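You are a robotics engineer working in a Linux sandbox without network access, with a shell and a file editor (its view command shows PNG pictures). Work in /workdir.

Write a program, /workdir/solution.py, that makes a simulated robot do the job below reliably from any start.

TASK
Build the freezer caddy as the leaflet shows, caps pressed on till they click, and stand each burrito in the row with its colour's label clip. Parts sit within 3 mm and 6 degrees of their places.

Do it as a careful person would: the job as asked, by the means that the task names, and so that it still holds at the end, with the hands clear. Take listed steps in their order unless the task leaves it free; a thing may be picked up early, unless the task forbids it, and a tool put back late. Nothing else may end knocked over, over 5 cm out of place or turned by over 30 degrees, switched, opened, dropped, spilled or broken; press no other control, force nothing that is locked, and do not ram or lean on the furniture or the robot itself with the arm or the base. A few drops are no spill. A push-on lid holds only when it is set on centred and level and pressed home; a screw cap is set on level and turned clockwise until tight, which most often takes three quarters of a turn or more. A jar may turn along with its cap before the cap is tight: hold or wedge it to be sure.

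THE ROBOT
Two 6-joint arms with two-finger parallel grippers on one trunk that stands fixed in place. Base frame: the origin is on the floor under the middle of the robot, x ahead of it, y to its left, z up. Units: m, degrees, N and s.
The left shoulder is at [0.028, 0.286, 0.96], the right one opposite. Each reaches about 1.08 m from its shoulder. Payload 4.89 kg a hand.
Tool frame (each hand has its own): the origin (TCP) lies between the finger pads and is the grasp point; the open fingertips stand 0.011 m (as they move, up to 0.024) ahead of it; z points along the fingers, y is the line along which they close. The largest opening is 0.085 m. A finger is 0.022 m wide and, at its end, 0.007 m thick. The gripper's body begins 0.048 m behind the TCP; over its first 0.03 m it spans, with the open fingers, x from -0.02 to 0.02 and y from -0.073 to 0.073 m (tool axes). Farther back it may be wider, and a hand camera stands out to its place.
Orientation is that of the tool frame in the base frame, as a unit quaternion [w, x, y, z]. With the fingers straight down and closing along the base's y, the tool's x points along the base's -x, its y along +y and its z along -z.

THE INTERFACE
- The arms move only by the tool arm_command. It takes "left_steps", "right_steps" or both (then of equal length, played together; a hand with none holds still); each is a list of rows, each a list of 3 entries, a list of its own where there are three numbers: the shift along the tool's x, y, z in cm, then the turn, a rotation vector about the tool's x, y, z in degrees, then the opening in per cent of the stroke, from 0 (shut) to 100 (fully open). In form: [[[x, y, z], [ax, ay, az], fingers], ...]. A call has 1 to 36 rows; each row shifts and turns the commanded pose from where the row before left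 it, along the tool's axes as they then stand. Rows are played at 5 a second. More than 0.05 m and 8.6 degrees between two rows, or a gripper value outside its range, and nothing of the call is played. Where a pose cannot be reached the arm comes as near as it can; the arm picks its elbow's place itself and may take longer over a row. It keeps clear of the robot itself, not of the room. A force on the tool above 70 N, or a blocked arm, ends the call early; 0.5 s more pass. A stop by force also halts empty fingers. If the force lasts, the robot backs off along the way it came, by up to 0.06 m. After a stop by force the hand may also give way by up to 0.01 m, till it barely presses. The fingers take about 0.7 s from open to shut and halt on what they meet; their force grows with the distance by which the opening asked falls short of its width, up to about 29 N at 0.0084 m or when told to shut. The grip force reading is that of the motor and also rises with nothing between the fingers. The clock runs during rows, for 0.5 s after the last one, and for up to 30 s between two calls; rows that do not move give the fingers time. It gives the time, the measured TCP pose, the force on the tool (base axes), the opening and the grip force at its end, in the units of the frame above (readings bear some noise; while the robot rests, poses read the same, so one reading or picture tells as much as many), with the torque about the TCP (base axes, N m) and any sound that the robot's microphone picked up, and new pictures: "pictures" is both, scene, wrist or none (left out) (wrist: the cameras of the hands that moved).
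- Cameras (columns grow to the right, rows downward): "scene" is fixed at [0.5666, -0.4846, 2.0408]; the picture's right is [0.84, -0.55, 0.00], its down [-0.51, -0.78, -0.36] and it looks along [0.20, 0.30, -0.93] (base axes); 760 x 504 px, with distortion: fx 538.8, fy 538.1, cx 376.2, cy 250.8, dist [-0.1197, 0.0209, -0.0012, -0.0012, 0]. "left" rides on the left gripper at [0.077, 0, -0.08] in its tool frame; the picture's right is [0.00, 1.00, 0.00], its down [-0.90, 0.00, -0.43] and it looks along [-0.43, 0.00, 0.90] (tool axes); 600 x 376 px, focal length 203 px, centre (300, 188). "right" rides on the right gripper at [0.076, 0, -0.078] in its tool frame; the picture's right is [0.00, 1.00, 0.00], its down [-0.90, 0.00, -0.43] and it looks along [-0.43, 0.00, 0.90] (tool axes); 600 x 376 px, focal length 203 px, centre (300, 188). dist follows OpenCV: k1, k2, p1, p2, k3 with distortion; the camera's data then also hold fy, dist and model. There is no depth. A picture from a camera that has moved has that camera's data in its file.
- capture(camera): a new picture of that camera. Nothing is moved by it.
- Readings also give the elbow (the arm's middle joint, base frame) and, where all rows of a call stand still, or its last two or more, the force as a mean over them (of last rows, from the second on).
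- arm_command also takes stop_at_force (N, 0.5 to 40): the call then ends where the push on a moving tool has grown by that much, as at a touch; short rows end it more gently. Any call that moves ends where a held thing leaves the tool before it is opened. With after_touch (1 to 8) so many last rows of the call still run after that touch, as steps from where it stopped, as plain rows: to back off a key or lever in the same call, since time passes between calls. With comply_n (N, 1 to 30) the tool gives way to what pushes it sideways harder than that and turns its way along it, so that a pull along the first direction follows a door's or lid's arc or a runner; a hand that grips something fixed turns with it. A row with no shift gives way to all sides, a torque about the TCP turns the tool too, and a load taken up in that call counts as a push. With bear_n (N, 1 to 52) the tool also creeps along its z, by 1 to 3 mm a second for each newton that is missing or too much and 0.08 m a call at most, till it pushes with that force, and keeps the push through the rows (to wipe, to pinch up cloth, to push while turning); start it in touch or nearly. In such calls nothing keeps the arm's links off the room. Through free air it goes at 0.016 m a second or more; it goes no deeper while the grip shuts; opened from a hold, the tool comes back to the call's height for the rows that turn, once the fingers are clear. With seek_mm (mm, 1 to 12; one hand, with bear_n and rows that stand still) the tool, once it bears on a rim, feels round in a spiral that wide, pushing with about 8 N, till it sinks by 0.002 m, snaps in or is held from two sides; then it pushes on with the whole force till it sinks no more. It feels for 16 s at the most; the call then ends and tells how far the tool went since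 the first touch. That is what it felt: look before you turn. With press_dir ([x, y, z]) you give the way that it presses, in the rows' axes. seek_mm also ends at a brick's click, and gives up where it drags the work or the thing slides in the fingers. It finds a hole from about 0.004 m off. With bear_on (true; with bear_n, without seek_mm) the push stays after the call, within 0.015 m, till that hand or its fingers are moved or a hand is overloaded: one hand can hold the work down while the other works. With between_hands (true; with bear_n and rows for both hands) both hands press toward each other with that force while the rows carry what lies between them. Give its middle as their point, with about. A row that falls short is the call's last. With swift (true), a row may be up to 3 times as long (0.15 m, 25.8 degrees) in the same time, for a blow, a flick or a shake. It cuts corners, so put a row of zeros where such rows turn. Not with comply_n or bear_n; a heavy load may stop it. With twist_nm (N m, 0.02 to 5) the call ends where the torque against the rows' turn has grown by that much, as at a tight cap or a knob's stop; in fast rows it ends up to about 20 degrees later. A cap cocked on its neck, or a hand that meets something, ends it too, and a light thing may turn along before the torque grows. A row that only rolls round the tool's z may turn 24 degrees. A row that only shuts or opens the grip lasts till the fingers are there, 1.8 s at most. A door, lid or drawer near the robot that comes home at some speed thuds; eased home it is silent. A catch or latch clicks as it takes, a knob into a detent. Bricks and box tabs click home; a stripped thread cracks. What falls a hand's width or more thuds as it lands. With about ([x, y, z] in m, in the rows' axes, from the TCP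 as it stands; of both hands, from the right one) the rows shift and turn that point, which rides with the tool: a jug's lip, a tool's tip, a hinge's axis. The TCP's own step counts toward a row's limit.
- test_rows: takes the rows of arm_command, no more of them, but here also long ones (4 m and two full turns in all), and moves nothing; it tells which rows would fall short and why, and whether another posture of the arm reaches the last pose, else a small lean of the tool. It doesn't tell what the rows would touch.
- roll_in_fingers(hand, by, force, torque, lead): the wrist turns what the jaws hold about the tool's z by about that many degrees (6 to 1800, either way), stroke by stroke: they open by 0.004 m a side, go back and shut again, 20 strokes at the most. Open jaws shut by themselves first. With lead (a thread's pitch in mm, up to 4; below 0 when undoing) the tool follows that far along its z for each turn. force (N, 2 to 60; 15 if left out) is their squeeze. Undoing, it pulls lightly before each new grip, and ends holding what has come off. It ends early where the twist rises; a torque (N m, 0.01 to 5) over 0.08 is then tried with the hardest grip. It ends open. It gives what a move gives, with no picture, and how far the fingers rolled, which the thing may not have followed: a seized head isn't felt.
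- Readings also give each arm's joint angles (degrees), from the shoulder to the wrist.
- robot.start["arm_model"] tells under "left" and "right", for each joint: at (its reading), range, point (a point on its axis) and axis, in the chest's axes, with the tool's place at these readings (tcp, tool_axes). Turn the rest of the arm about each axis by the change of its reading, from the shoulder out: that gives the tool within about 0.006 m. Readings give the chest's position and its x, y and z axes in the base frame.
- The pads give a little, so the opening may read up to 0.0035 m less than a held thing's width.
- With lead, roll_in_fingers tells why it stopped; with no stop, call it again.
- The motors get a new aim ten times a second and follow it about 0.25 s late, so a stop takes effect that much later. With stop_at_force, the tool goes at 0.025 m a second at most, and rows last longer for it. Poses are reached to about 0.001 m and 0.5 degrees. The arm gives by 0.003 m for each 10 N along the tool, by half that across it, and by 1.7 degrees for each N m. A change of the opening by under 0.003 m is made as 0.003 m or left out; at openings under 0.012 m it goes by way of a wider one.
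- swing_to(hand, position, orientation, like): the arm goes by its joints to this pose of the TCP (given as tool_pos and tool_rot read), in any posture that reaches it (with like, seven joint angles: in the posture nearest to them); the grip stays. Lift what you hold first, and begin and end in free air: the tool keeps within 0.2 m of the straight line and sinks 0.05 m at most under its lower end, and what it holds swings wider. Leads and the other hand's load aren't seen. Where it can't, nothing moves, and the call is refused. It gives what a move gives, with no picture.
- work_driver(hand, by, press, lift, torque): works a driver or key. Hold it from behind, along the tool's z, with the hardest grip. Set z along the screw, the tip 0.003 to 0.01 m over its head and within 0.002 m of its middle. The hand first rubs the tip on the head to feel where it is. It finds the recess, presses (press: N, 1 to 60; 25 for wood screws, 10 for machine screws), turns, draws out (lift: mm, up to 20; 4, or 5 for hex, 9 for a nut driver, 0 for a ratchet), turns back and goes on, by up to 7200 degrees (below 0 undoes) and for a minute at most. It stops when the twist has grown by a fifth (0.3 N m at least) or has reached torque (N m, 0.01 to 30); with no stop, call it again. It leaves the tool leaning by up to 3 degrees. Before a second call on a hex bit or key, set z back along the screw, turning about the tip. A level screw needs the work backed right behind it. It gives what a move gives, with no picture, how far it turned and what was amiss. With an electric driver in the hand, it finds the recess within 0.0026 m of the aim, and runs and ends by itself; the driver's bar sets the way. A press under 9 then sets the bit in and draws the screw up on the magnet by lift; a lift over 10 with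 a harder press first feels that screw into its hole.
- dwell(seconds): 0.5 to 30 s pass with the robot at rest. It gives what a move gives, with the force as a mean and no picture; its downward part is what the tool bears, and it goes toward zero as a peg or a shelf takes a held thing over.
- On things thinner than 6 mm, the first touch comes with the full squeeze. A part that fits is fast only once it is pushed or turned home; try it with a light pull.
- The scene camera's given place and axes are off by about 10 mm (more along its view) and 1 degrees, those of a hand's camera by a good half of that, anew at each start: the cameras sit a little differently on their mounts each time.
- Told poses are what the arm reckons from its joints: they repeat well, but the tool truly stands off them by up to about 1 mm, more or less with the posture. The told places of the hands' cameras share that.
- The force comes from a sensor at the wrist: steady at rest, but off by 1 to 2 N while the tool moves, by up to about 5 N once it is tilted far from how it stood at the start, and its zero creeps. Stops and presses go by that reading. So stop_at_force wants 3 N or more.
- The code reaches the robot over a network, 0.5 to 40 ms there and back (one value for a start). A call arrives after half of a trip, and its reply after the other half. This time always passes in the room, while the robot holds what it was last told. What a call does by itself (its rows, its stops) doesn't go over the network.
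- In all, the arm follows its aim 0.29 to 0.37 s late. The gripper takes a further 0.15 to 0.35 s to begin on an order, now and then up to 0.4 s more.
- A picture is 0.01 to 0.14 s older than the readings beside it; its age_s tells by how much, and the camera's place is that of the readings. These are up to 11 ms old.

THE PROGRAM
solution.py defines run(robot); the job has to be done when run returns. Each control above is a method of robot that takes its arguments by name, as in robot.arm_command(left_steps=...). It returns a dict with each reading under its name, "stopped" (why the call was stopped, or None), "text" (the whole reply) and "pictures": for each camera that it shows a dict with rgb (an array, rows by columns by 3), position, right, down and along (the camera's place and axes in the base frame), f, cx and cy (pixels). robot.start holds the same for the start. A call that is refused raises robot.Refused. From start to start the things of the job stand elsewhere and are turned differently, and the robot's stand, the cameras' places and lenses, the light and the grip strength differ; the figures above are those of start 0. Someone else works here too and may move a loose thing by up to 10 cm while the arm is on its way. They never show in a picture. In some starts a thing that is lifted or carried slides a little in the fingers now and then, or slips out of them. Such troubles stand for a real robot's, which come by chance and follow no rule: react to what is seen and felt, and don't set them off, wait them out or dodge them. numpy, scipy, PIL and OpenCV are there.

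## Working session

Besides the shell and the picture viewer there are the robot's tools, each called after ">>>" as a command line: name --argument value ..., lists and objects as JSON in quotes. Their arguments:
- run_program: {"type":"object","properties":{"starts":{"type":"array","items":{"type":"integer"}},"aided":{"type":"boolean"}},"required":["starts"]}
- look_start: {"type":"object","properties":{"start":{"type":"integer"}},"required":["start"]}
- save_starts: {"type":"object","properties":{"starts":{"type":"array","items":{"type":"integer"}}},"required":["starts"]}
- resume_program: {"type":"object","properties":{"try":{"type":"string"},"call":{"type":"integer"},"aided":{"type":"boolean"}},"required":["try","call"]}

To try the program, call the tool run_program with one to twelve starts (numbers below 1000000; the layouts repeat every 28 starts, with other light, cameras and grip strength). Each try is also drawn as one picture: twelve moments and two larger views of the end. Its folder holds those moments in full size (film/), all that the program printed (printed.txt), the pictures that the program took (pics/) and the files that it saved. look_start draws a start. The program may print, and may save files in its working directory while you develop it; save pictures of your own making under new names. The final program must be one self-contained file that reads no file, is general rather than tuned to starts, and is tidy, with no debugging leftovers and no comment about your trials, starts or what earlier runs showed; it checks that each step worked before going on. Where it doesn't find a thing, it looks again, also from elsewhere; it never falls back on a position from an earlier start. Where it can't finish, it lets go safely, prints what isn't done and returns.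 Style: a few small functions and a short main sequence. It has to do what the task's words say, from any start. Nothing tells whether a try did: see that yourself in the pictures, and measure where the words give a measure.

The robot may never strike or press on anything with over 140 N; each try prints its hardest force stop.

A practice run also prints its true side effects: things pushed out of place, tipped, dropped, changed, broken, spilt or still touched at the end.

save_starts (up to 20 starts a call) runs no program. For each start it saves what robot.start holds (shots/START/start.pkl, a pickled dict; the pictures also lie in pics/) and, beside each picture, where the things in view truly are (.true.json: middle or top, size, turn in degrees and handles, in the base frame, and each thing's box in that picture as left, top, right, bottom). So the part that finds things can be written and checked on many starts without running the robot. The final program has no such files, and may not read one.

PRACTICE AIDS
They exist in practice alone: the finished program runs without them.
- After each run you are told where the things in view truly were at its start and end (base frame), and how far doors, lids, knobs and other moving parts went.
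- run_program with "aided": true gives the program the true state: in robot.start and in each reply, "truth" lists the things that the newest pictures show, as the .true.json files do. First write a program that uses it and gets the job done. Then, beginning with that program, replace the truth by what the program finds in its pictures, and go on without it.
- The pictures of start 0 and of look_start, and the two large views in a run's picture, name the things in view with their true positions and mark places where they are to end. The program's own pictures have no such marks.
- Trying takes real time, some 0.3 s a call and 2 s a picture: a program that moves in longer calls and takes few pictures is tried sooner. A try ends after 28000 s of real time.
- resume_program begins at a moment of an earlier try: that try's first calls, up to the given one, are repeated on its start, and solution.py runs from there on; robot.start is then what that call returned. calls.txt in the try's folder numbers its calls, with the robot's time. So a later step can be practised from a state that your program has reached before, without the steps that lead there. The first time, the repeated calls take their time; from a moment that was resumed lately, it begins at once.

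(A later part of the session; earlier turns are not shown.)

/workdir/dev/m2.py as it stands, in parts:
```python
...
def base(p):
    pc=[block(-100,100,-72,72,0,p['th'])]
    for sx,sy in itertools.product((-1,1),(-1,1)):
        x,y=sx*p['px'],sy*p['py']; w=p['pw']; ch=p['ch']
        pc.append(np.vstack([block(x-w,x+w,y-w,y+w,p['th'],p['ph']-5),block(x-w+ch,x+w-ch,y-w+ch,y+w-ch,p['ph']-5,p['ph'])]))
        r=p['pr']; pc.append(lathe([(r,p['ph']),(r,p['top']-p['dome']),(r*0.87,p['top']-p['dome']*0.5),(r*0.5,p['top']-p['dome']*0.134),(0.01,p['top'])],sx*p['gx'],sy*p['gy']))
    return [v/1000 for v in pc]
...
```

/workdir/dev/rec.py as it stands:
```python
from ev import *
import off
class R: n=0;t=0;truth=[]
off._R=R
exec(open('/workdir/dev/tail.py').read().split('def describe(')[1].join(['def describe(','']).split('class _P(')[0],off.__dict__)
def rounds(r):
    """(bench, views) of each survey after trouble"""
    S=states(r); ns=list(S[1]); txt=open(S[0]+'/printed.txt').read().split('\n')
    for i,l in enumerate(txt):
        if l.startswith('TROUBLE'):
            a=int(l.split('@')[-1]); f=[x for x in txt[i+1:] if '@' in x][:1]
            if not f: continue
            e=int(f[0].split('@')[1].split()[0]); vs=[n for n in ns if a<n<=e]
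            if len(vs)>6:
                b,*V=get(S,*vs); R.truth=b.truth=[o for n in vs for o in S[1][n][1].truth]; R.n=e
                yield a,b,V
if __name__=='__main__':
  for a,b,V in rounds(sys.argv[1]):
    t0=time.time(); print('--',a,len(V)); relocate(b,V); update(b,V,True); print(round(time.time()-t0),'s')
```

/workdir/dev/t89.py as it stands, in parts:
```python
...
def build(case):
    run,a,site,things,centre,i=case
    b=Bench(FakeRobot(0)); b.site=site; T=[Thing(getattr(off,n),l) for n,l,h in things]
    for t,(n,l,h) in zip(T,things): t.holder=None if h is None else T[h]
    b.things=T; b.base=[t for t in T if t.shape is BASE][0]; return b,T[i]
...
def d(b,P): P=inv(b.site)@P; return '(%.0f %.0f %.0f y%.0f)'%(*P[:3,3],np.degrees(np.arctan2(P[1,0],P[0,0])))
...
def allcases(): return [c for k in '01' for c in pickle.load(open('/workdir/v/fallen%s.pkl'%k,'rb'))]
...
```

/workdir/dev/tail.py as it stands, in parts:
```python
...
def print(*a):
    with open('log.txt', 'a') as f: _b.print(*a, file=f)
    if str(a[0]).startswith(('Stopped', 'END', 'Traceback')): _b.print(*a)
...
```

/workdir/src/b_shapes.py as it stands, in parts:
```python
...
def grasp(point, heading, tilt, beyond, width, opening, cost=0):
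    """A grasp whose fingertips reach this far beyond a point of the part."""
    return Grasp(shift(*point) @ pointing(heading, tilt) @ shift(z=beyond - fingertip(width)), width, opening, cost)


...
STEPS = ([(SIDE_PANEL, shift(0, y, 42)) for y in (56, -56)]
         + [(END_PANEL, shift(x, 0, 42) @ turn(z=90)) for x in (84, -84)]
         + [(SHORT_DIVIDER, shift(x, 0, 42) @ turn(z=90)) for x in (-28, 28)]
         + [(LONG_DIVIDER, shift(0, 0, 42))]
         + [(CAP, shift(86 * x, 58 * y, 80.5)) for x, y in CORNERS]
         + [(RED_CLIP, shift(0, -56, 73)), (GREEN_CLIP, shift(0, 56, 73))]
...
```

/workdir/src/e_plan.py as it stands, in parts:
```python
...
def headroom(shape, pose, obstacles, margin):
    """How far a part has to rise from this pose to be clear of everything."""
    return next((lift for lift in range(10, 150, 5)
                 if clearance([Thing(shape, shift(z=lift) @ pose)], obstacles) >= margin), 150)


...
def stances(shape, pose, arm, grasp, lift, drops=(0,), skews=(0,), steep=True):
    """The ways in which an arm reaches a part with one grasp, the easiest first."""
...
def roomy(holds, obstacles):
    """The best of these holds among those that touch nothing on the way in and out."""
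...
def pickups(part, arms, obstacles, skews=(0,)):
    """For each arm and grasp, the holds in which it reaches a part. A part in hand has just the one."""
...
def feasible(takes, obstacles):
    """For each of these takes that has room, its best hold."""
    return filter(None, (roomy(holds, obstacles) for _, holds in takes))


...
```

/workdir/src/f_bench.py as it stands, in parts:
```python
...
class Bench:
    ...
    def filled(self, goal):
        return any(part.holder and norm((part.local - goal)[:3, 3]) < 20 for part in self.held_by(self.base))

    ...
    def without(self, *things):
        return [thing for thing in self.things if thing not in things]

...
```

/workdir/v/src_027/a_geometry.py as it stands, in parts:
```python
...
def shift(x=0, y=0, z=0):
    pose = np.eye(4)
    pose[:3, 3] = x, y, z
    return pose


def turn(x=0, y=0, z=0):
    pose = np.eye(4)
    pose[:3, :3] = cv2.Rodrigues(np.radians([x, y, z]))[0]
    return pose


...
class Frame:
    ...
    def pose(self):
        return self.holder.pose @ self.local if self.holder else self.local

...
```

```bash
cd /workdir && cat src/d_vision.py; cat dev/t90.py dev/t54.py; cat dev/odd.sh; cat dev/off.py
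```

```text
# ---------------------------------------------------------------- seeing

CELL, GRID, GRID_CORNER = 3, (440, 190), shift(-660, -225)  # the cells in which the counter is searched


def every(*tests):
    return np.clip(np.min(tests, axis=0), 0, 1)


def excess(image):
    """How much brighter each pixel is than its surroundings."""
    return image - np.maximum(cv2.medianBlur(np.clip(image * 100, 0, 255).astype("u1"), 121) / np.float32(100), 0.85)


def band(light, r, b):
    """The likeness to the paper band round a burrito."""
    return every((-b - 0.06) / 0.07, (0.14 - abs(r)) / 0.06, (light - 0.55) / 0.2)


# Colours are told by a pixel's lightness and by how much more red and blue than green it holds.
LIKENESS = {
    "grey": lambda light, r, b: every((b - r) / 0.14, (0.42 - b + r) / 0.1, (1 - light) / 0.15),
    "black": lambda light, r, b: every((0.75 - light) / 0.3, (0.25 - abs(b)) / 0.1, (0.25 - abs(r)) / 0.1),
    "dull": lambda light, r, b: every((0.95 - light) / 0.3, (0.25 - abs(b)) / 0.1, (0.25 - abs(r)) / 0.1),
    "blue": lambda light, r, b: every((b - r - 0.2) / 0.2, b / 0.1),
    "white": lambda light, r, b: every(excess(light + b - r) / 0.3, (0.35 - abs(b - r)) / 0.1, (b + 0.15) / 0.1),
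    "paper": lambda light, r, b: every((light - 0.3) / 0.3),
    "pale": lambda light, r, b: every((light - 0.35) / 0.2, (0.35 - abs(b - r)) / 0.1, b / 0.1 + 2, r / 0.1 + 1.5),
    "wood": lambda light, r, b: every((-b - 0.08) / 0.12, r / 0.1, (0.55 - r) / 0.1),
    "red": lambda light, r, b: every((r - 0.1) / 0.15, (b + r / 4 + 0.15) / 0.1) + band(light, r, b),
    "green": lambda light, r, b: every((-r - 0.08) / 0.12, (-b - 0.03) / 0.1) + band(light, r, b),
}
ALIKE = {"black": "grey"}
AT_EDGES = {"white": "pale", "black": "dull"}  # allows for shade and gloss
CONTRAST = {
    "grey": lambda light, r, b: -2 * light,
    "black": lambda light, r, b: -light,
    "blue": lambda light, r, b: 2 * (b - r),
    "white": lambda light, r, b: 2 * (light + np.minimum(b - r, 0.75 - 2 * (b - r))),
    "paper": lambda light, r, b: -8 * r,
    "wood": lambda light, r, b: 2 * (r - b),
    "red": lambda light, r, b: 2 * np.minimum(r, 0.5),
    "green": lambda light, r, b: 2 * np.minimum(-r / np.minimum(0.3 + light, 1), 0.4),
    "green checks": lambda light, r, b: 0.6 * np.tanh(np.minimum(-b, 0.45 - 2 * r) / 0.2),
}


def sample(image, pixels):
    pixels = pixels.astype("f4")
    return cv2.remap(image, pixels[..., 0], pixels[..., 1], cv2.INTER_LINEAR, borderMode=cv2.BORDER_REPLICATE)


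class View(Frame):
    """A picture from a hand camera; its pose is that of the tool."""

    def __init__(self, arm, picture, robot_parts):
        super().__init__(arm.pose)
        self.mount = arm.mount
        self.focal, self.centre = picture["f"], np.array([picture["cx"], picture["cy"]]) - 0.5
        self.robot_parts = robot_parts + [Thing(fingers(round(arm.gap)), STILL, self)]
        rgb = picture["rgb"].astype("f4")
        self.size = np.array(rgb.shape[1::-1])
        if arm.cast is None:
            arm.cast = np.median(rgb[60:200, 150:450], axis=(0, 1))
        light = rgb @ np.float32([0.299, 0.587, 0.114])
        self.light = light / np.percentile(light[:200], 70)
        red, green, blue = cv2.split(cv2.GaussianBlur(rgb, (0, 0), 0.7) / arm.cast)
        level = (red + green + blue) / 3 + 0.03
        self.redness, self.blueness = (red - green) / level, (blue - green) / level
        self.sharpness = level / cv2.GaussianBlur(level, (0, 0), 2.5)

    @lru_cache(40)
    def likeness(self, colour):
        """From 0 to 1 for each pixel; the counter's own colour is the neutral one."""
        return np.minimum(LIKENESS[colour](self.light, self.redness, self.blueness), 1)

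    @lru_cache(40)
    def channel(self, colour):
        """A picture in which things of this colour stand out brightly."""
        return CONTRAST[colour](self.light, self.redness * self.sharpness, self.blueness * self.sharpness)

    @property
    def camera(self):
        return self.pose @ self.mount.local

    def project(self, pose, points):
        seen = placed(inv(self.camera) @ pose, points)
        return seen[..., :2] / np.maximum(seen[..., 2:], 5) * self.focal + self.centre

    def cover(self, things):
        """The pixels that these things cover."""
        mask = np.zeros(self.light.shape, "u1")
        for thing in things:
            for piece in thing.shape.pieces:
                if placed(inv(self.camera) @ thing.pose, piece)[:, 2].min() > 0:
                    cv2.fillConvexPoly(mask, cv2.convexHull(self.project(thing.pose, piece).round().astype("i4")), 1)
        return mask

    def unexplained(self, colour, known):
        """The pixels at which no known thing could show this colour."""
        same = [thing for thing in known if thing.shape.colour in (colour, "paper", ALIKE.get(colour))]
        return 1 - cv2.dilate(self.cover(same + self.robot_parts), np.ones((7, 7)))

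    def depths(self, thing, pixels):
        """How far along the view each piece of a thing lies at these pixels."""
        camera = inv(thing.pose) @ self.camera
        rays = np.c_[(pixels - self.centre) / self.focal, np.ones(len(pixels))]
        return thing.shape.entry(camera[:3, 3], rays @ camera[:3, :3].T)

    def outline(self, thing, others):
        """Points of a thing that show on its outline, and the outline's normals in the picture."""
        points, normals, owners = [np.zeros((0, 3))], [np.zeros((0, 2))], [np.zeros(0, int)]
        to_camera = inv(self.camera) @ thing.pose
        for index, piece in enumerate(thing.shape.exact):
            if placed(to_camera, piece)[:, 2].min() < 15:
                continue
            pixels = self.project(thing.pose, piece)
            hull = cv2.convexHull(pixels.astype("f4"), returnPoints=False)[:, 0]
            hull = np.r_[hull, hull[0]]
            sides = np.diff(pixels[hull], axis=0)
            run = np.r_[0, np.cumsum(norm(sides, axis=1))]
            place = np.interp(np.arange(1, run[-1], max(2.5, run[-1] / 160)), run, np.arange(len(run)))
            side, share = place.astype(int), place[:, None] % 1
            points.append(piece[hull[side]] * (1 - share) + piece[hull[side + 1]] * share)
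            normals.append(sides[side, ::-1] * [1, -1] / np.diff(run)[side, None])
            owners.append(np.full(len(side), index))
        points, normals, owners = np.vstack(points), np.vstack(normals), np.concatenate(owners)
        pixels, depth = self.project(thing.pose, points), placed(to_camera, points)[:, 2]
        own = self.depths(thing, pixels + 2 * normals)
        own[np.arange(len(own)), owners] = np.inf
        shown = np.isinf(own.min(1)) & (abs(pixels - self.size / 2) < self.size / 2 - 6).all(1)
        for other in others + self.robot_parts:
            if other is not thing and shown.any():
                behind = np.inf if other.shape.colour == thing.shape.colour else depth[shown] - 1
                inner, outer = (self.depths(other, (pixels + out * normals)[shown]).min(1) for out in (-2, 2.5))
                shown[shown] = (inner >= depth[shown] - 1) & (outer >= behind)
        return points[shown], normals[shown]

    def edges(self, thing, others, reach):
        """Outline points and normals, where the picture shows their edge, and whether it does."""
        points, normals = self.outline(thing, others)
        pixels = self.project(thing.pose, points)
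        if not len(points):
            return points, normals, pixels, np.zeros(0, bool)
        grain = np.clip(0.8 * self.focal / placed(inv(self.camera) @ thing.pose, points)[:, 2:], 1, 2.5)
        normals, along = normals * grain, np.arange(-reach - 1, reach + 1.1, 0.25)
        lines = pixels[:, None] + along[:, None] * normals[:, None]
        colour = thing.shape.colour
        image = self.channel("green checks" if thing.shape is GREEN_BURRITO else colour)
        profile = sum(sample(image, lines + (aside * normals[:, ::-1] * [1, -1])[:, None]) for aside in (-1, 0, 1)) / 3
        fall = profile[:, :-6] - profile[:, 6:]
        if colour == "white":
            fall = np.maximum(fall, -fall / 2)
        best = fall[:, 1:-1].argmax(1) + 1
        before, peak, after = (fall[np.arange(len(best)), best + i] for i in (-1, 0, 1))
        place = along[best + 3] + np.clip((after - before) / np.maximum(2 * peak - before - after, 1e-6) / 8, -.2, .2)
        seen = pixels + place[:, None] * normals
        like = sample(self.likeness(AT_EDGES.get(colour, colour)), (seen - 1.5 * normals)[None])[0]
        return points, normals / grain ** 2, seen, (peak > 0.12) & (peak >= np.maximum(before, after)) & (like > 0.25)


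def trust(normals, seen):
    """The weights of edge points. Those on one line err together, so a long edge counts little more than a short."""
    normals = normals / norm(normals, axis=1, keepdims=True)
    in_line = (normals @ normals.T > 0.95) & (abs(normals @ seen.T - (normals * seen).sum(1)[:, None]) < 3)
    return 1 / (0.25 + 0.12 * in_line.sum(1))


def fit(sights, others, loose, reaches=(5, 3, 2, 1.5)):
    """Adjust the loose frames until the things' outlines lie on the pictures' edges.

    loose maps each frame to how far its six numbers may be off.
    Returns for each frame the share of the outline that matches, of it and of what it carries."""
    start = [frame.local for frame in loose]
    spread = np.concatenate(list(loose.values()))
    steps = np.diag(spread)[spread > 0]
    state = np.zeros(len(steps))

    def misses(state):
        for frame, local, amounts in zip(loose, start, (state @ steps).reshape(-1, 6)):
            frame.local = turned(local, nudge(amounts))
        return np.concatenate([((view.project(thing.pose, points) - seen) * normals).sum(1)
                               for view, thing, points, normals, seen, _ in edges])

    sights = list(sights)
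    for reach in reaches:
        edges = [(view, thing, *view.edges(thing, others, reach)) for view, thing in sights]
        found = np.concatenate([edge[-1] for edge in edges])
        weights = np.concatenate([trust(normals, view.project(thing.pose, points))
                                  for view, thing, points, normals, *_ in edges])
        miss = misses(state)
        slopes = np.column_stack([misses(state + 0.01 * axis) - miss for axis in np.eye(len(state))]) / 0.01
        change = np.zeros(len(state))
        for _ in range(8):
            weighted = slopes.T * weights * found / (1 + ((miss + slopes @ change) * 3 / reach) ** 2)
            change = -np.linalg.solve(weighted @ slopes + np.eye(len(state)), weighted @ miss + state)
        state += change
        miss = misses(state)
    good = weights * found * (abs(miss) < 1.2)
    owners = np.array([thing if thing in loose else thing.holder for _, thing, points, *_ in edges for _ in points])
    return {frame: good[owners == frame].sum() / max(weights[owners == frame].sum(), 12) for frame in loose}


def occupancy(views, colour, known, corner, levels):
    """How well the views agree that each cell of a grid has this colour, where no known thing explains it."""
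    votes = np.zeros((levels, *GRID[::-1], 2), "f4")
    for view in views:
        like = view.likeness(colour)
        weight = np.maximum(like, 1 - view.cover(known)) * view.unexplained(colour, known)
        ballot = cv2.merge([like * weight, weight])
        lens = np.array([[view.focal, 0, view.centre[0]], [0, view.focal, view.centre[1]], [0, 0, 1]])
        to_picture = lens @ (inv(view.camera) @ corner)[:3] * [CELL, CELL, CELL, 1]
        for level, layer in enumerate(votes):
            plane = np.c_[to_picture[:, :2], to_picture[:, 2:] @ [level, 1]]
            layer += cv2.warpPerspective(ballot, plane, GRID, flags=cv2.INTER_LINEAR | cv2.WARP_INVERSE_MAP)
    return (votes[..., 0] / (votes[..., 1] + 0.2)) ** 2


def probes(shape, rest, lowest=-np.inf, highest=np.inf):
    """Points in and beside a shape, with weights that count for and against it."""
    corners = placed(rest, shape.corners)
    low, high = corners.min(0) - 10, corners.max(0) + 10
    low[2], high[2] = max(low[2], lowest), min(high[2], highest)
    points = np.random.default_rng(0).uniform(low, high, (9000, 3))
    distance = shape.distance(placed(inv(rest), points))
    inside, around = points[distance < 0][:200], points[(distance > 4) & (distance < 10)][:200]
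    return np.r_[inside, around], np.r_[np.full(len(inside), 1 / len(inside)), np.full(len(around), -0.6 / len(around))]


def guesses(views, shape, known, site):
    """For each way in which a shape can rest, where on the counter it fits the colours best."""
    corner = site @ GRID_CORNER
    volume = occupancy(views, shape.colour, known, corner, 23)
    for rest in shape.rests[:2]:
        points, weights = probes(shape, rest, 0, 66)
        inside = points[weights > 0]
        layer = volume[(inside[:12, 2] / CELL).astype(int)].mean(0)
        blur = inside[:, :2].std(0).min() / CELL + 0.3
        promise = cv2.GaussianBlur(layer, (0, 0), blur) - cv2.GaussianBlur(layer, (0, 0), 3 * blur)
        rows, columns = np.unravel_index(np.argsort(-promise, axis=None)[:1200], promise.shape)
        found = []
        for yaw in np.arange(-90, 90, 250 / shape.radius):
            x, y, z = (placed(turn(z=yaw), points) / CELL).round().astype(int).T
            cells = (z * GRID[1] + y + rows[:, None]) * GRID[0] + x + columns[:, None]
            scores = volume.take(cells, mode="clip") @ weights
            found.append((scores.max(), columns[scores.argmax()], rows[scores.argmax()], yaw))
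        _, column, row, yaw = max(found)
        yield corner @ shift(column * CELL, row * CELL) @ turn(z=yaw) @ rest


def evidence(view, colour, known):
    """For each pixel, how much it speaks for a further thing of this colour, and the depth of what is known there."""
    like = view.likeness(colour)
    unlike = (1 - like) * (1 - 0.75 * view.likeness(AT_EDGES.get(colour, colour)))
    worth = np.pad((like * view.unexplained(colour, known) - unlike)[1:-1, 1:-1], 1)
    pixels = np.dstack(np.meshgrid(*(np.arange(1.5, size, 4) for size in view.size)))
    depth = np.hstack([view.depths(thing, pixels.reshape(-1, 2)) for thing in known + view.robot_parts]).min(1)
    return cv2.merge([worth, cv2.resize(np.minimum(depth, 2000).reshape(len(pixels), -1).astype("f4"), view.size)])


def coverage(views, shape, known):
    """A function that tells for many poses near a spot how much of its colour a shape would account for."""
    points, weights = probes(shape, STILL)
    points, faces = points[weights > 0][:100], 1 / np.ptp(shape.corners, axis=0)

    def covered(view, picture, poses, spot):
        seen = inv(view.camera) @ poses
        inner = points @ seen[:, :3, :3].transpose(0, 2, 1) + seen[:, None, :3, 3]
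        worth, depth = cv2.split(sample(picture, view.project(STILL, placed(view.camera, inner))))
        rays = (seen[:, None, :3, 3] @ seen[:, :3, :3])[:, 0]
        area = abs(rays) @ faces / np.maximum(norm(rays, axis=1), 100) ** 3 * norm(spot - view.camera[:3, 3]) ** 2
        return area * (worth * (inner[..., 2] < depth + 6)).mean(1)

    pictures = {view: evidence(view, shape.colour, known) for view in views}
    return lambda poses, spot: sum(covered(view, picture, poses, spot) for view, picture in pictures.items())


def climb(score, spot, spread, random):
    """The best pose near a spot that ever finer random trials arrive at."""
    best = np.r_[spot, 0, 0, 0]
    for size in [1.5, *np.geomspace(0.6, 0.03, 14)]:
        tries = best + random.normal(size=(400 if size > 1 else 100, 6)) * size * np.repeat([spread, 1], 3)
        poses = np.tile(STILL, (len(tries), 1, 1))
        poses[:, :3, :3], poses[:, :3, 3] = Rotation.from_rotvec(tries[:, 3:]).as_matrix(), tries[:, :3]
        best = tries[score(poses, spot).argmax()]
    return shift(*best[:3]) @ turn(*np.degrees(best[3:]))


def tumbles(views, shape, known, site):
    """Poses of any kind in which a shape fits the colours well, round each place where its colour gathers."""
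    corner, random = site @ GRID_CORNER, np.random.default_rng(len(views))
    promise = gaussian_filter(occupancy(views, shape.colour, known, corner, 55).T, min(shape.radius / 12, 4))
    peaks = np.argwhere((promise == maximum_filter(promise, 13)) & (promise > promise.max() / 4))
    score = coverage(views, shape, known)
    for cell in sorted(peaks, key=lambda cell: -promise[tuple(cell)])[:4]:
        spot = placed(corner, cell * CELL)
        poses = np.array([climb(score, spot, shape.radius / 5 + 3, random) for _ in range(7)])
        yield from poses[np.argsort(-score(poses, spot))[:5]]
# draw top views of fallen cases
from t89 import *
def top(b,extra=(),K=1.25,box=(-460,460,-220,220)):
    im=np.full((int((box[3]-box[2])*K),int((box[1]-box[0])*K),3),235,'u1'); col=dict(blue=(200,150,90),white=(255,255,255),wood=(90,150,200),grey=(120,120,120),red=(60,60,220),green=(60,170,60),black=(30,30,30),paper=(200,220,220))
    items=[(placed(inv(b.site)@t.pose,p),col.get(t.shape.colour,(200,0,200))) for t in [*b.things[1:],*extra] for p in t.shape.pieces]
    for P,c in sorted(items,key=lambda i:i[0][:,2].max()):
        h=cv2.convexHull((np.c_[P[:,0]-box[0],box[3]-P[:,1]]*K).astype('i4')); cv2.fillConvexPoly(im,h,c); cv2.polylines(im,[h],True,(0,0,0),1)
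    return im
if __name__=='__main__':
    C=allcases(); ims=[]
    for i in eval(sys.argv[1]):
        b,p=build(C[i]); im=top(b,K=.85); cv2.putText(im,'%d %s %d %s'%(i,C[i][0],C[i][1],d(b,p.pose)),(5,15),0,.5,(0,0,0)); ims.append(im)
        fixed=b.without(*b.loose_parts()); T=pickups(p,b.arms,fixed,p.shape.skews)
        print(i,C[i][:2],(inv(b.site)@p.pose)[:3].round(2).tolist(),'clear',round(clearance([p],fixed),1),'lift',headroom(p.shape,p.pose,fixed,5),'reach',sum(bool(h) for _,h in T),'feasible',len(list(feasible(T,fixed))),'presses',len(presses(p,0,b.arms,fixed)))
    ims+=[ims[0]*0]*(len(ims)%2); cv2.imwrite('/workdir/v/a.png',np.vstack([np.hstack(ims[i:i+2]) for i in range(0,len(ims),2)]))
import off
from t22 import *
class R: n=0;t=0;truth=[]
off._R=R; off.describe=lambda b,t:'(%.0f %.0f %s)'%(*(inv(b.site)@t.pose)[:2,3],'lying' if t.pose[2,2]<.5 else '')
off.describe_hold=lambda h:'[%s c%.0f %s o%d]'%(h.arm.name[0].upper(),h.cost,desc(h),h.grasp.opening); off.truth_error=lambda *a:''
out=[]
def pr(*a):
    s=' '.join(map(str,a))
    if s.startswith(('MOVE','TROUBLE','PASS','ROUTE')) or sum(int(x.split()[0]) for x in s.split(' c')[1:] if x.split()[0].isdigit())>75: out.append(s)
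off.print=pr
def move(a,poses,*k,**kw):
    if B.held_by(a) and len(poses)>2:
        P=np.array([(inv(B.site)@p)[:3,3] for p in poses]); ends=[(inv(B.site)@a.pose)[:3,3],P[-1]]
        if P[:,2].max()>max(e[2] for e in ends)+45 or P[:,1].min()<min(-110,*(e[1]-10 for e in ends)): pr('ROUTE',B.held_by(a)[0].shape.name,np.round(ends).tolist(),'zmax',P[:,2].max().round(),'ymin',P[:,1].min().round())
    a.pose=poses[-1]
def grip(a,o): a.opening=o; a.gap=o
Arm.move=Arm.follow=move; Arm.grip=grip; Arm.settle=lambda a,p:move(a,[p])
def close_in(b,h,p):
    a=h.arm; a.grip(min(a.opening,h.grasp.opening)); b.travel(a,h.away); a.pose=h.tool; a.gap=h.grasp.width; p.local,p.holder,a.grasp,a.sag=inv(h.grasp.pose),a,h.grasp,p.shape.sag; return h
def put_down(b,l,p): b.travel(l.arm,l.arm.drawn_in(shift(z=l.arm.sag)@l.above)); l.arm.pose=l.tool; let_go(l,p,l.pose)
def insert(b,h,p,g): b.travel(h.arm,h.arm.drawn_in(shift(z=h.arm.sag)@h.above)); post_lookout(b,h); h.arm.pose=h.tool; let_go(h,p,g,b.base)
def recover(b,s): raise Trouble('stop')
off.close_in,off.put_down,off.insert,off.recover=close_in,put_down,insert,recover
SH={s.name:s for s in [BASE,RACK,TOP,*SEARCH_ORDER]}
def setup(k):
    global B
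    B=b=Bench(FakeRobot(k)); out.clear()
    if k in LOGS:
        W=pickle.load(open('world%d.pkl'%k,'rb')); b.things=[Thing(SH.get(n) or (LEAFLET,LEAFLET_FOOT)[i-2],P) for i,(n,P) in enumerate(W)]; b.base=b.things[1]
    else:
        b.base,T=scene(k); b.things=T[::-1]
    b.site=b.base.pose
    for t in b.things:
        if t.shape.name=='leaflet' and t.shape is not LEAFLET_FOOT: t.shape=LEAFLET
    for a in b.arms: a.pose=a.home
    return b
if __name__=='__main__':
  for k in map(int,sys.argv[1:]):
    b=setup(k); t0=time.time()
    for s,g in STEPS:
        try: off.install(b,s,g)
        except Trouble: p=(b.loads()+b.loose(s))[0]; p.local,p.holder=g,b.base
    print(k,round(time.time()-t0),'\n    '.join(o for o in out if 'stop @' not in o),flush=True)
#!/bin/bash
for r in "$@"; do echo "== $r"; grep -v "^\.\|TEXT\|lookout" $(ls -d /workdir/runs/*$r | tail -1)/log.txt | grep -E "TROUBLE|JAMMED|MOVE|PASS|DRAG|dragged|touched|left at|doubted|again|NOT found|Stopped|FAILED|Traceback|Error|INJECT|STOPPED" | grep -v "slipped out\|doubted" | sed -e 's/  */ /g' -e 's/\[ /[/g' -e 's/ \]/]/g' -e 's/-0\. /0 /g' -e 's/\. / /g' -e 's/\.]/]/g' -e 's/ t[0-9]* (/ (/g' -e 's/found again/F/' -e 's/\[\([0-9.]*\) [0-9. ]*\] \(askew \)\?@/\1 \2@/' -e 's/stopped in row/row/' -e 's/; the commanded.*one//' -e 's/ of [0-9]* at/ at/' | awk '/JAMMED/{j++; if(j>1) next} !/JAMMED/{if(j>1) print "  x" j; j=0} {k=$1 $2 $3; if($1=="F" && k==pk && $0 ~ /TRUE\[-?0/) next; pk=k; print}' | cut -c1-${W:-120} | head -${N:-45}; done
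import glob,pickle,sys,os,time
for f in sorted(glob.glob('/workdir/src/*.py')): exec(compile(open(f).read(),f,'exec'))
sys.path.insert(0,'/workdir/dev'); sys.path.insert(0,'/workdir')
from mont import mont
np.set_printoptions(suppress=True,linewidth=200,precision=2)
def truth(s):
    import json
    out={}
    for c in ('scene','left','right'):
        for t in json.load(open(f'/workdir/shots/{s}/pics/000_{c}.true.json'))['things']: out[(t['name'],tuple(t['centre']))]=t
    return list(out.values())
class FakeRobot:
    def __init__(s,k): s.start=pickle.load(open(f'/workdir/shots/{k}/start.pkl','rb'))
LOGS={int(f.split('start')[1].split('/')[0]):f for f in sorted(glob.glob('/workdir/runs/01[01]*/log.pkl'))}
def load(k):
    L=pickle.load(open(LOGS[k],'rb')); arms={n:Arm(FakeRobot(k),n) for n in ('left','right')}; V=[]
    for l in L:
        a=arms[l['arm']]; a.pose=l['pose']; a.gap=l['gap']; v=View(a,l['pic'],[]); v.tag=l['tag']; v.arm=a; v.raw=l['pic']['rgb']; V.append(v)
    return arms,V
def true_things(k):
    out=[]; T=truth(k); b=[t for t in T if t['name']=='caddy base'][0]; nclip=0
    for t in T:
        P=shift(*np.array(t['centre'])*1000)@turn(z=t['yaw']); n=t['name']
        if n=='caddy base': out.append(Thing(BASE,P@shift(z=-41)))
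        elif n=='frozen burrito': out.append(Thing(RED_BURRITO if t['centre'][1]>b['centre'][1] else GREEN_BURRITO,P@turn(x=90)))
        elif n=='label clip': out.append(Thing(RED_CLIP,P@turn(x=t['tilt'])))
        else: out.append(Thing({s.name:s for s in (SIDE_PANEL,END_PANEL,SHORT_DIVIDER,LONG_DIVIDER)}[n],P))
    return out
def draw(v,things,others=None,K=2,reach=1.5,crop=None):
    im=cv2.resize(v.raw[...,::-1],None,fx=K,fy=K,interpolation=cv2.INTER_CUBIC)
    for t in things:
        p,n,seen,ok=v.edges(t,things if others is None else others,reach); uv=v.project(t.pose,p); e=((uv-seen)*n).sum(1)
        for q,e_,o in zip(uv,e,ok): cv2.circle(im,tuple(np.round(q*K+K/2-.5).astype(int)),1,(255,0,255) if not o else (0,255,0) if abs(e_)<0.5 else (0,0,255) if e_>0 else (255,0,0),-1)
    return im[::-1,::-1].copy()
def wire(v,things,K=3,gamma=.7):
    im=cv2.resize(v.raw[...,::-1],None,fx=K,fy=K,interpolation=cv2.INTER_CUBIC); im=np.clip((im/255.)**gamma*255,0,255).astype('u1')
    for f in things:
        for p in f.shape.pieces:
            uv=(v.project(f.pose,p)*K+K/2-.5).round().astype('i4')
            if len(p)!=8: cv2.polylines(im,[cv2.convexHull(uv)],True,(0,255,0),1); continue
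            for a in range(8):
                for b in (1,2,4):
                    if not a&b: cv2.line(im,tuple(map(int,uv[a])),tuple(map(int,uv[a|b])),(0,255,0),1)
    return im
def around(im,v,pose,K,w,h):
    c=(v.project(pose,np.zeros(3))*K).astype(int); im=np.pad(im,((h,h),(w,w),(0,0))); x,y=np.clip(c[0],0,600*K)+w-w//2,np.clip(c[1],0,376*K)+h-h//2
    return im[y:y+h,x:x+w][::-1,::-1].copy()
def calib(arms,V,base):
    for a in arms.values():
        vs=[v for v in V if v.arm is a and v.tag in('cal','first')]; L={base:[10,10,2,0,0,4],a.mount:[6,6,10,1,1,1]}
        fit(product(vs,[base]),[],L,(14,14,12,8,5,3)); q=fit([(v,t) for v in vs for t in (base,v.robot_parts[-1])],[],L,(5,3,2,1.5,1.5))
    return q
```

```bash
cd /workdir/v && export OMP_NUM_THREADS=1 && time python ../dev/t89.py "[6]"; python ../dev/t90.py "6,14,16,67"
```

```text
6 018_start19 52 side panel (-178 77 8 y-3) tilt85 FAIL 222s move side panel(-226 -29 38 y-0) drag side panel l1/1(-198 98 2 y-2) move red burrito(-520 80 21 y-162) drag side panel l1/1(-196 78 2 y-0) drag side panel l1/1(-217 81 2 y-3) drag side panel l1/1(-237 81 2 y-3) drag side panel l1/1(-257 81 2 y-3) drag side panel l1/1(-277 81 2 y-3) drag side panel l1/1(-299 82 2 y-3) move red burrito(-520 -120 21 y-162) drag side panel l1/1(-317 84 2 y-2) drag side panel l1/1(-337 86 2 y-4) drag side panel l1/1(-335 67 2 y12) drag side panel l1/1(-356 65 2 y11) drag side panel l1/1(-355 49 2 y-3) drag side panel l1/1(-358 31 2 y-16)
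6 ('018_start19', 52) [[0.99, 0.08, 0.06, -177.87], [-0.06, -0.0, 1.0, 77.48], [0.08, -1.0, 0.0, 8.0]] clear -0.6 lift 10 reach 154 feasible 50 presses 160
14 ('019_start11', 655) [[0.37, 0.01, -0.93, 29.95], [0.81, -0.49, 0.32, -3.78], [-0.46, -0.87, -0.19, 49.46]] clear -1.0 lift 65 reach 126 feasible 0 presses 179
16 ('019_start18', 407) [[-0.43, 0.06, 0.9, 123.04], [0.46, -0.84, 0.27, 6.46], [0.78, 0.53, 0.33, 51.33]] clear -1.3 lift 30 reach 119 feasible 0 presses 140
67 ('027_start3', 541) [[0.23, -0.23, 0.95, 139.36], [-0.97, -0.07, 0.21, -39.87], [0.02, -0.97, -0.24, 10.39]] clear -0.3 lift 30 reach 160 feasible 0 presses 241
real	3m42.969s
user	3m38.913s
sys	0m0.177s
```

View /workdir/v/a.png

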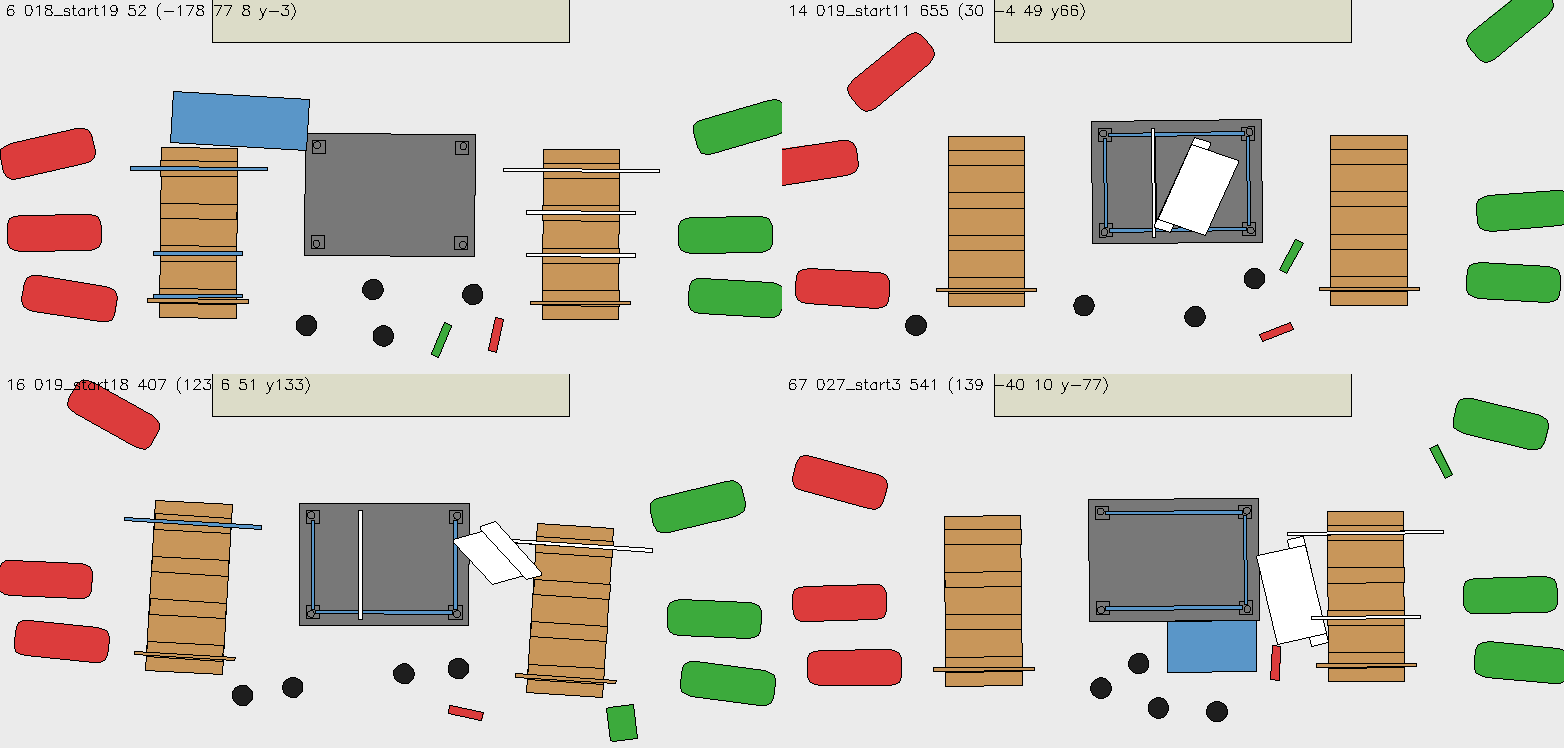

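```bash
cd /workdir/v && export OMP_NUM_THREADS=1 && cat > ../dev/t91.py <<'E'
from t89 import *
C=allcases(); b,p=build(C[6])
goal=b.base.pose@[g for s,g in STEPS if s is p.shape and not b.filled(g)][0]
def report():
    obs=b.without(p); T=pickups(p,b.arms,obs,p.shape.skews); F=list(feasible(T,obs))
    print(d(b,p.pose),'feasible',len(F),[(h.arm.name[0],round(h.cost),h.grasp.pose[:3,3].round().tolist()) for h in sorted(F,key=lambda h:h.cost)[:4]])
    hover=headroom(p.shape,goal,obs,15)
    L=list(filter(None,(roomy(stances(p.shape,goal,arm,g,hover,p.shape.drops),obs) for arm,g in product(b.arms,p.shape.grasps))))
    print('  leaves',{a.name:sum(h.arm is a for h in L) for a in b.arms},'takes',{a.name:sum(h.arm is a for h in F) for a in b.arms})
report()
for x,y in ((-198,98),(-217,81),(-277,81),(-356,65)):
    p.local=b.site@shift(x,y)@turn(z=-3)@p.shape.rests[1]; report()
print((inv(b.site)@goal)[:3,3], b.site[:3,3])
E
python ../dev/t91.py
```

```text
(-178 77 8 y-3) feasible 2 [('l', 38, [-70.0, 17.0, 0.0]), ('l', 44, [-70.0, 17.0, 0.0])]
  leaves {'left': 64, 'right': 0} takes {'left': 2, 'right': 0}
(-198 98 2 y-3) feasible 41 [('l', 26, [-0.0, 17.0, 0.0]), ('l', 31, [-20.0, 17.0, 0.0]), ('l', 31, [-40.0, 17.0, 0.0]), ('l', 31, [20.0, 17.0, 0.0])]
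  leaves {'left': 64, 'right': 0} takes {'left': 41, 'right': 0}
(-217 81 2 y-3) feasible 0 []
  leaves {'left': 64, 'right': 0} takes {'left': 0, 'right': 0}
(-277 81 2 y-3) feasible 8 [('l', 29, [-56.0, 17.0, 0.0]), ('l', 39, [-45.0, 18.0, 0.0]), ('l', 40, [-56.0, 17.0, 0.0]), ('l', 52, [-30.0, 18.0, 0.0])]
  leaves {'left': 64, 'right': 0} takes {'left': 8, 'right': 0}
(-356 65 2 y-3) feasible 4 [('l', 19, [20.0, 17.0, 0.0]), ('l', 31, [20.0, 17.0, 0.0]), ('l', 41, [35.0, 18.0, 0.0]), ('l', 57, [35.0, 18.0, 0.0])]
  leaves {'left': 64, 'right': 0} takes {'left': 4, 'right': 0}
[-0.82 46.6  42.06] [855.26  81.99 910.  ]
```

```bash
cd /workdir && python - <<'E'
import cv2,numpy as np
ims=[cv2.resize(cv2.imread(f'shots/{k}/pics/000_scene.png'),(507,336)) for k in (0,3,9,11,14,19,22,23,26)]
cv2.imwrite('v/a.png',np.vstack([np.hstack(ims[i:i+3]) for i in (0,3,6)]))
E
```

```text
(no output)
```

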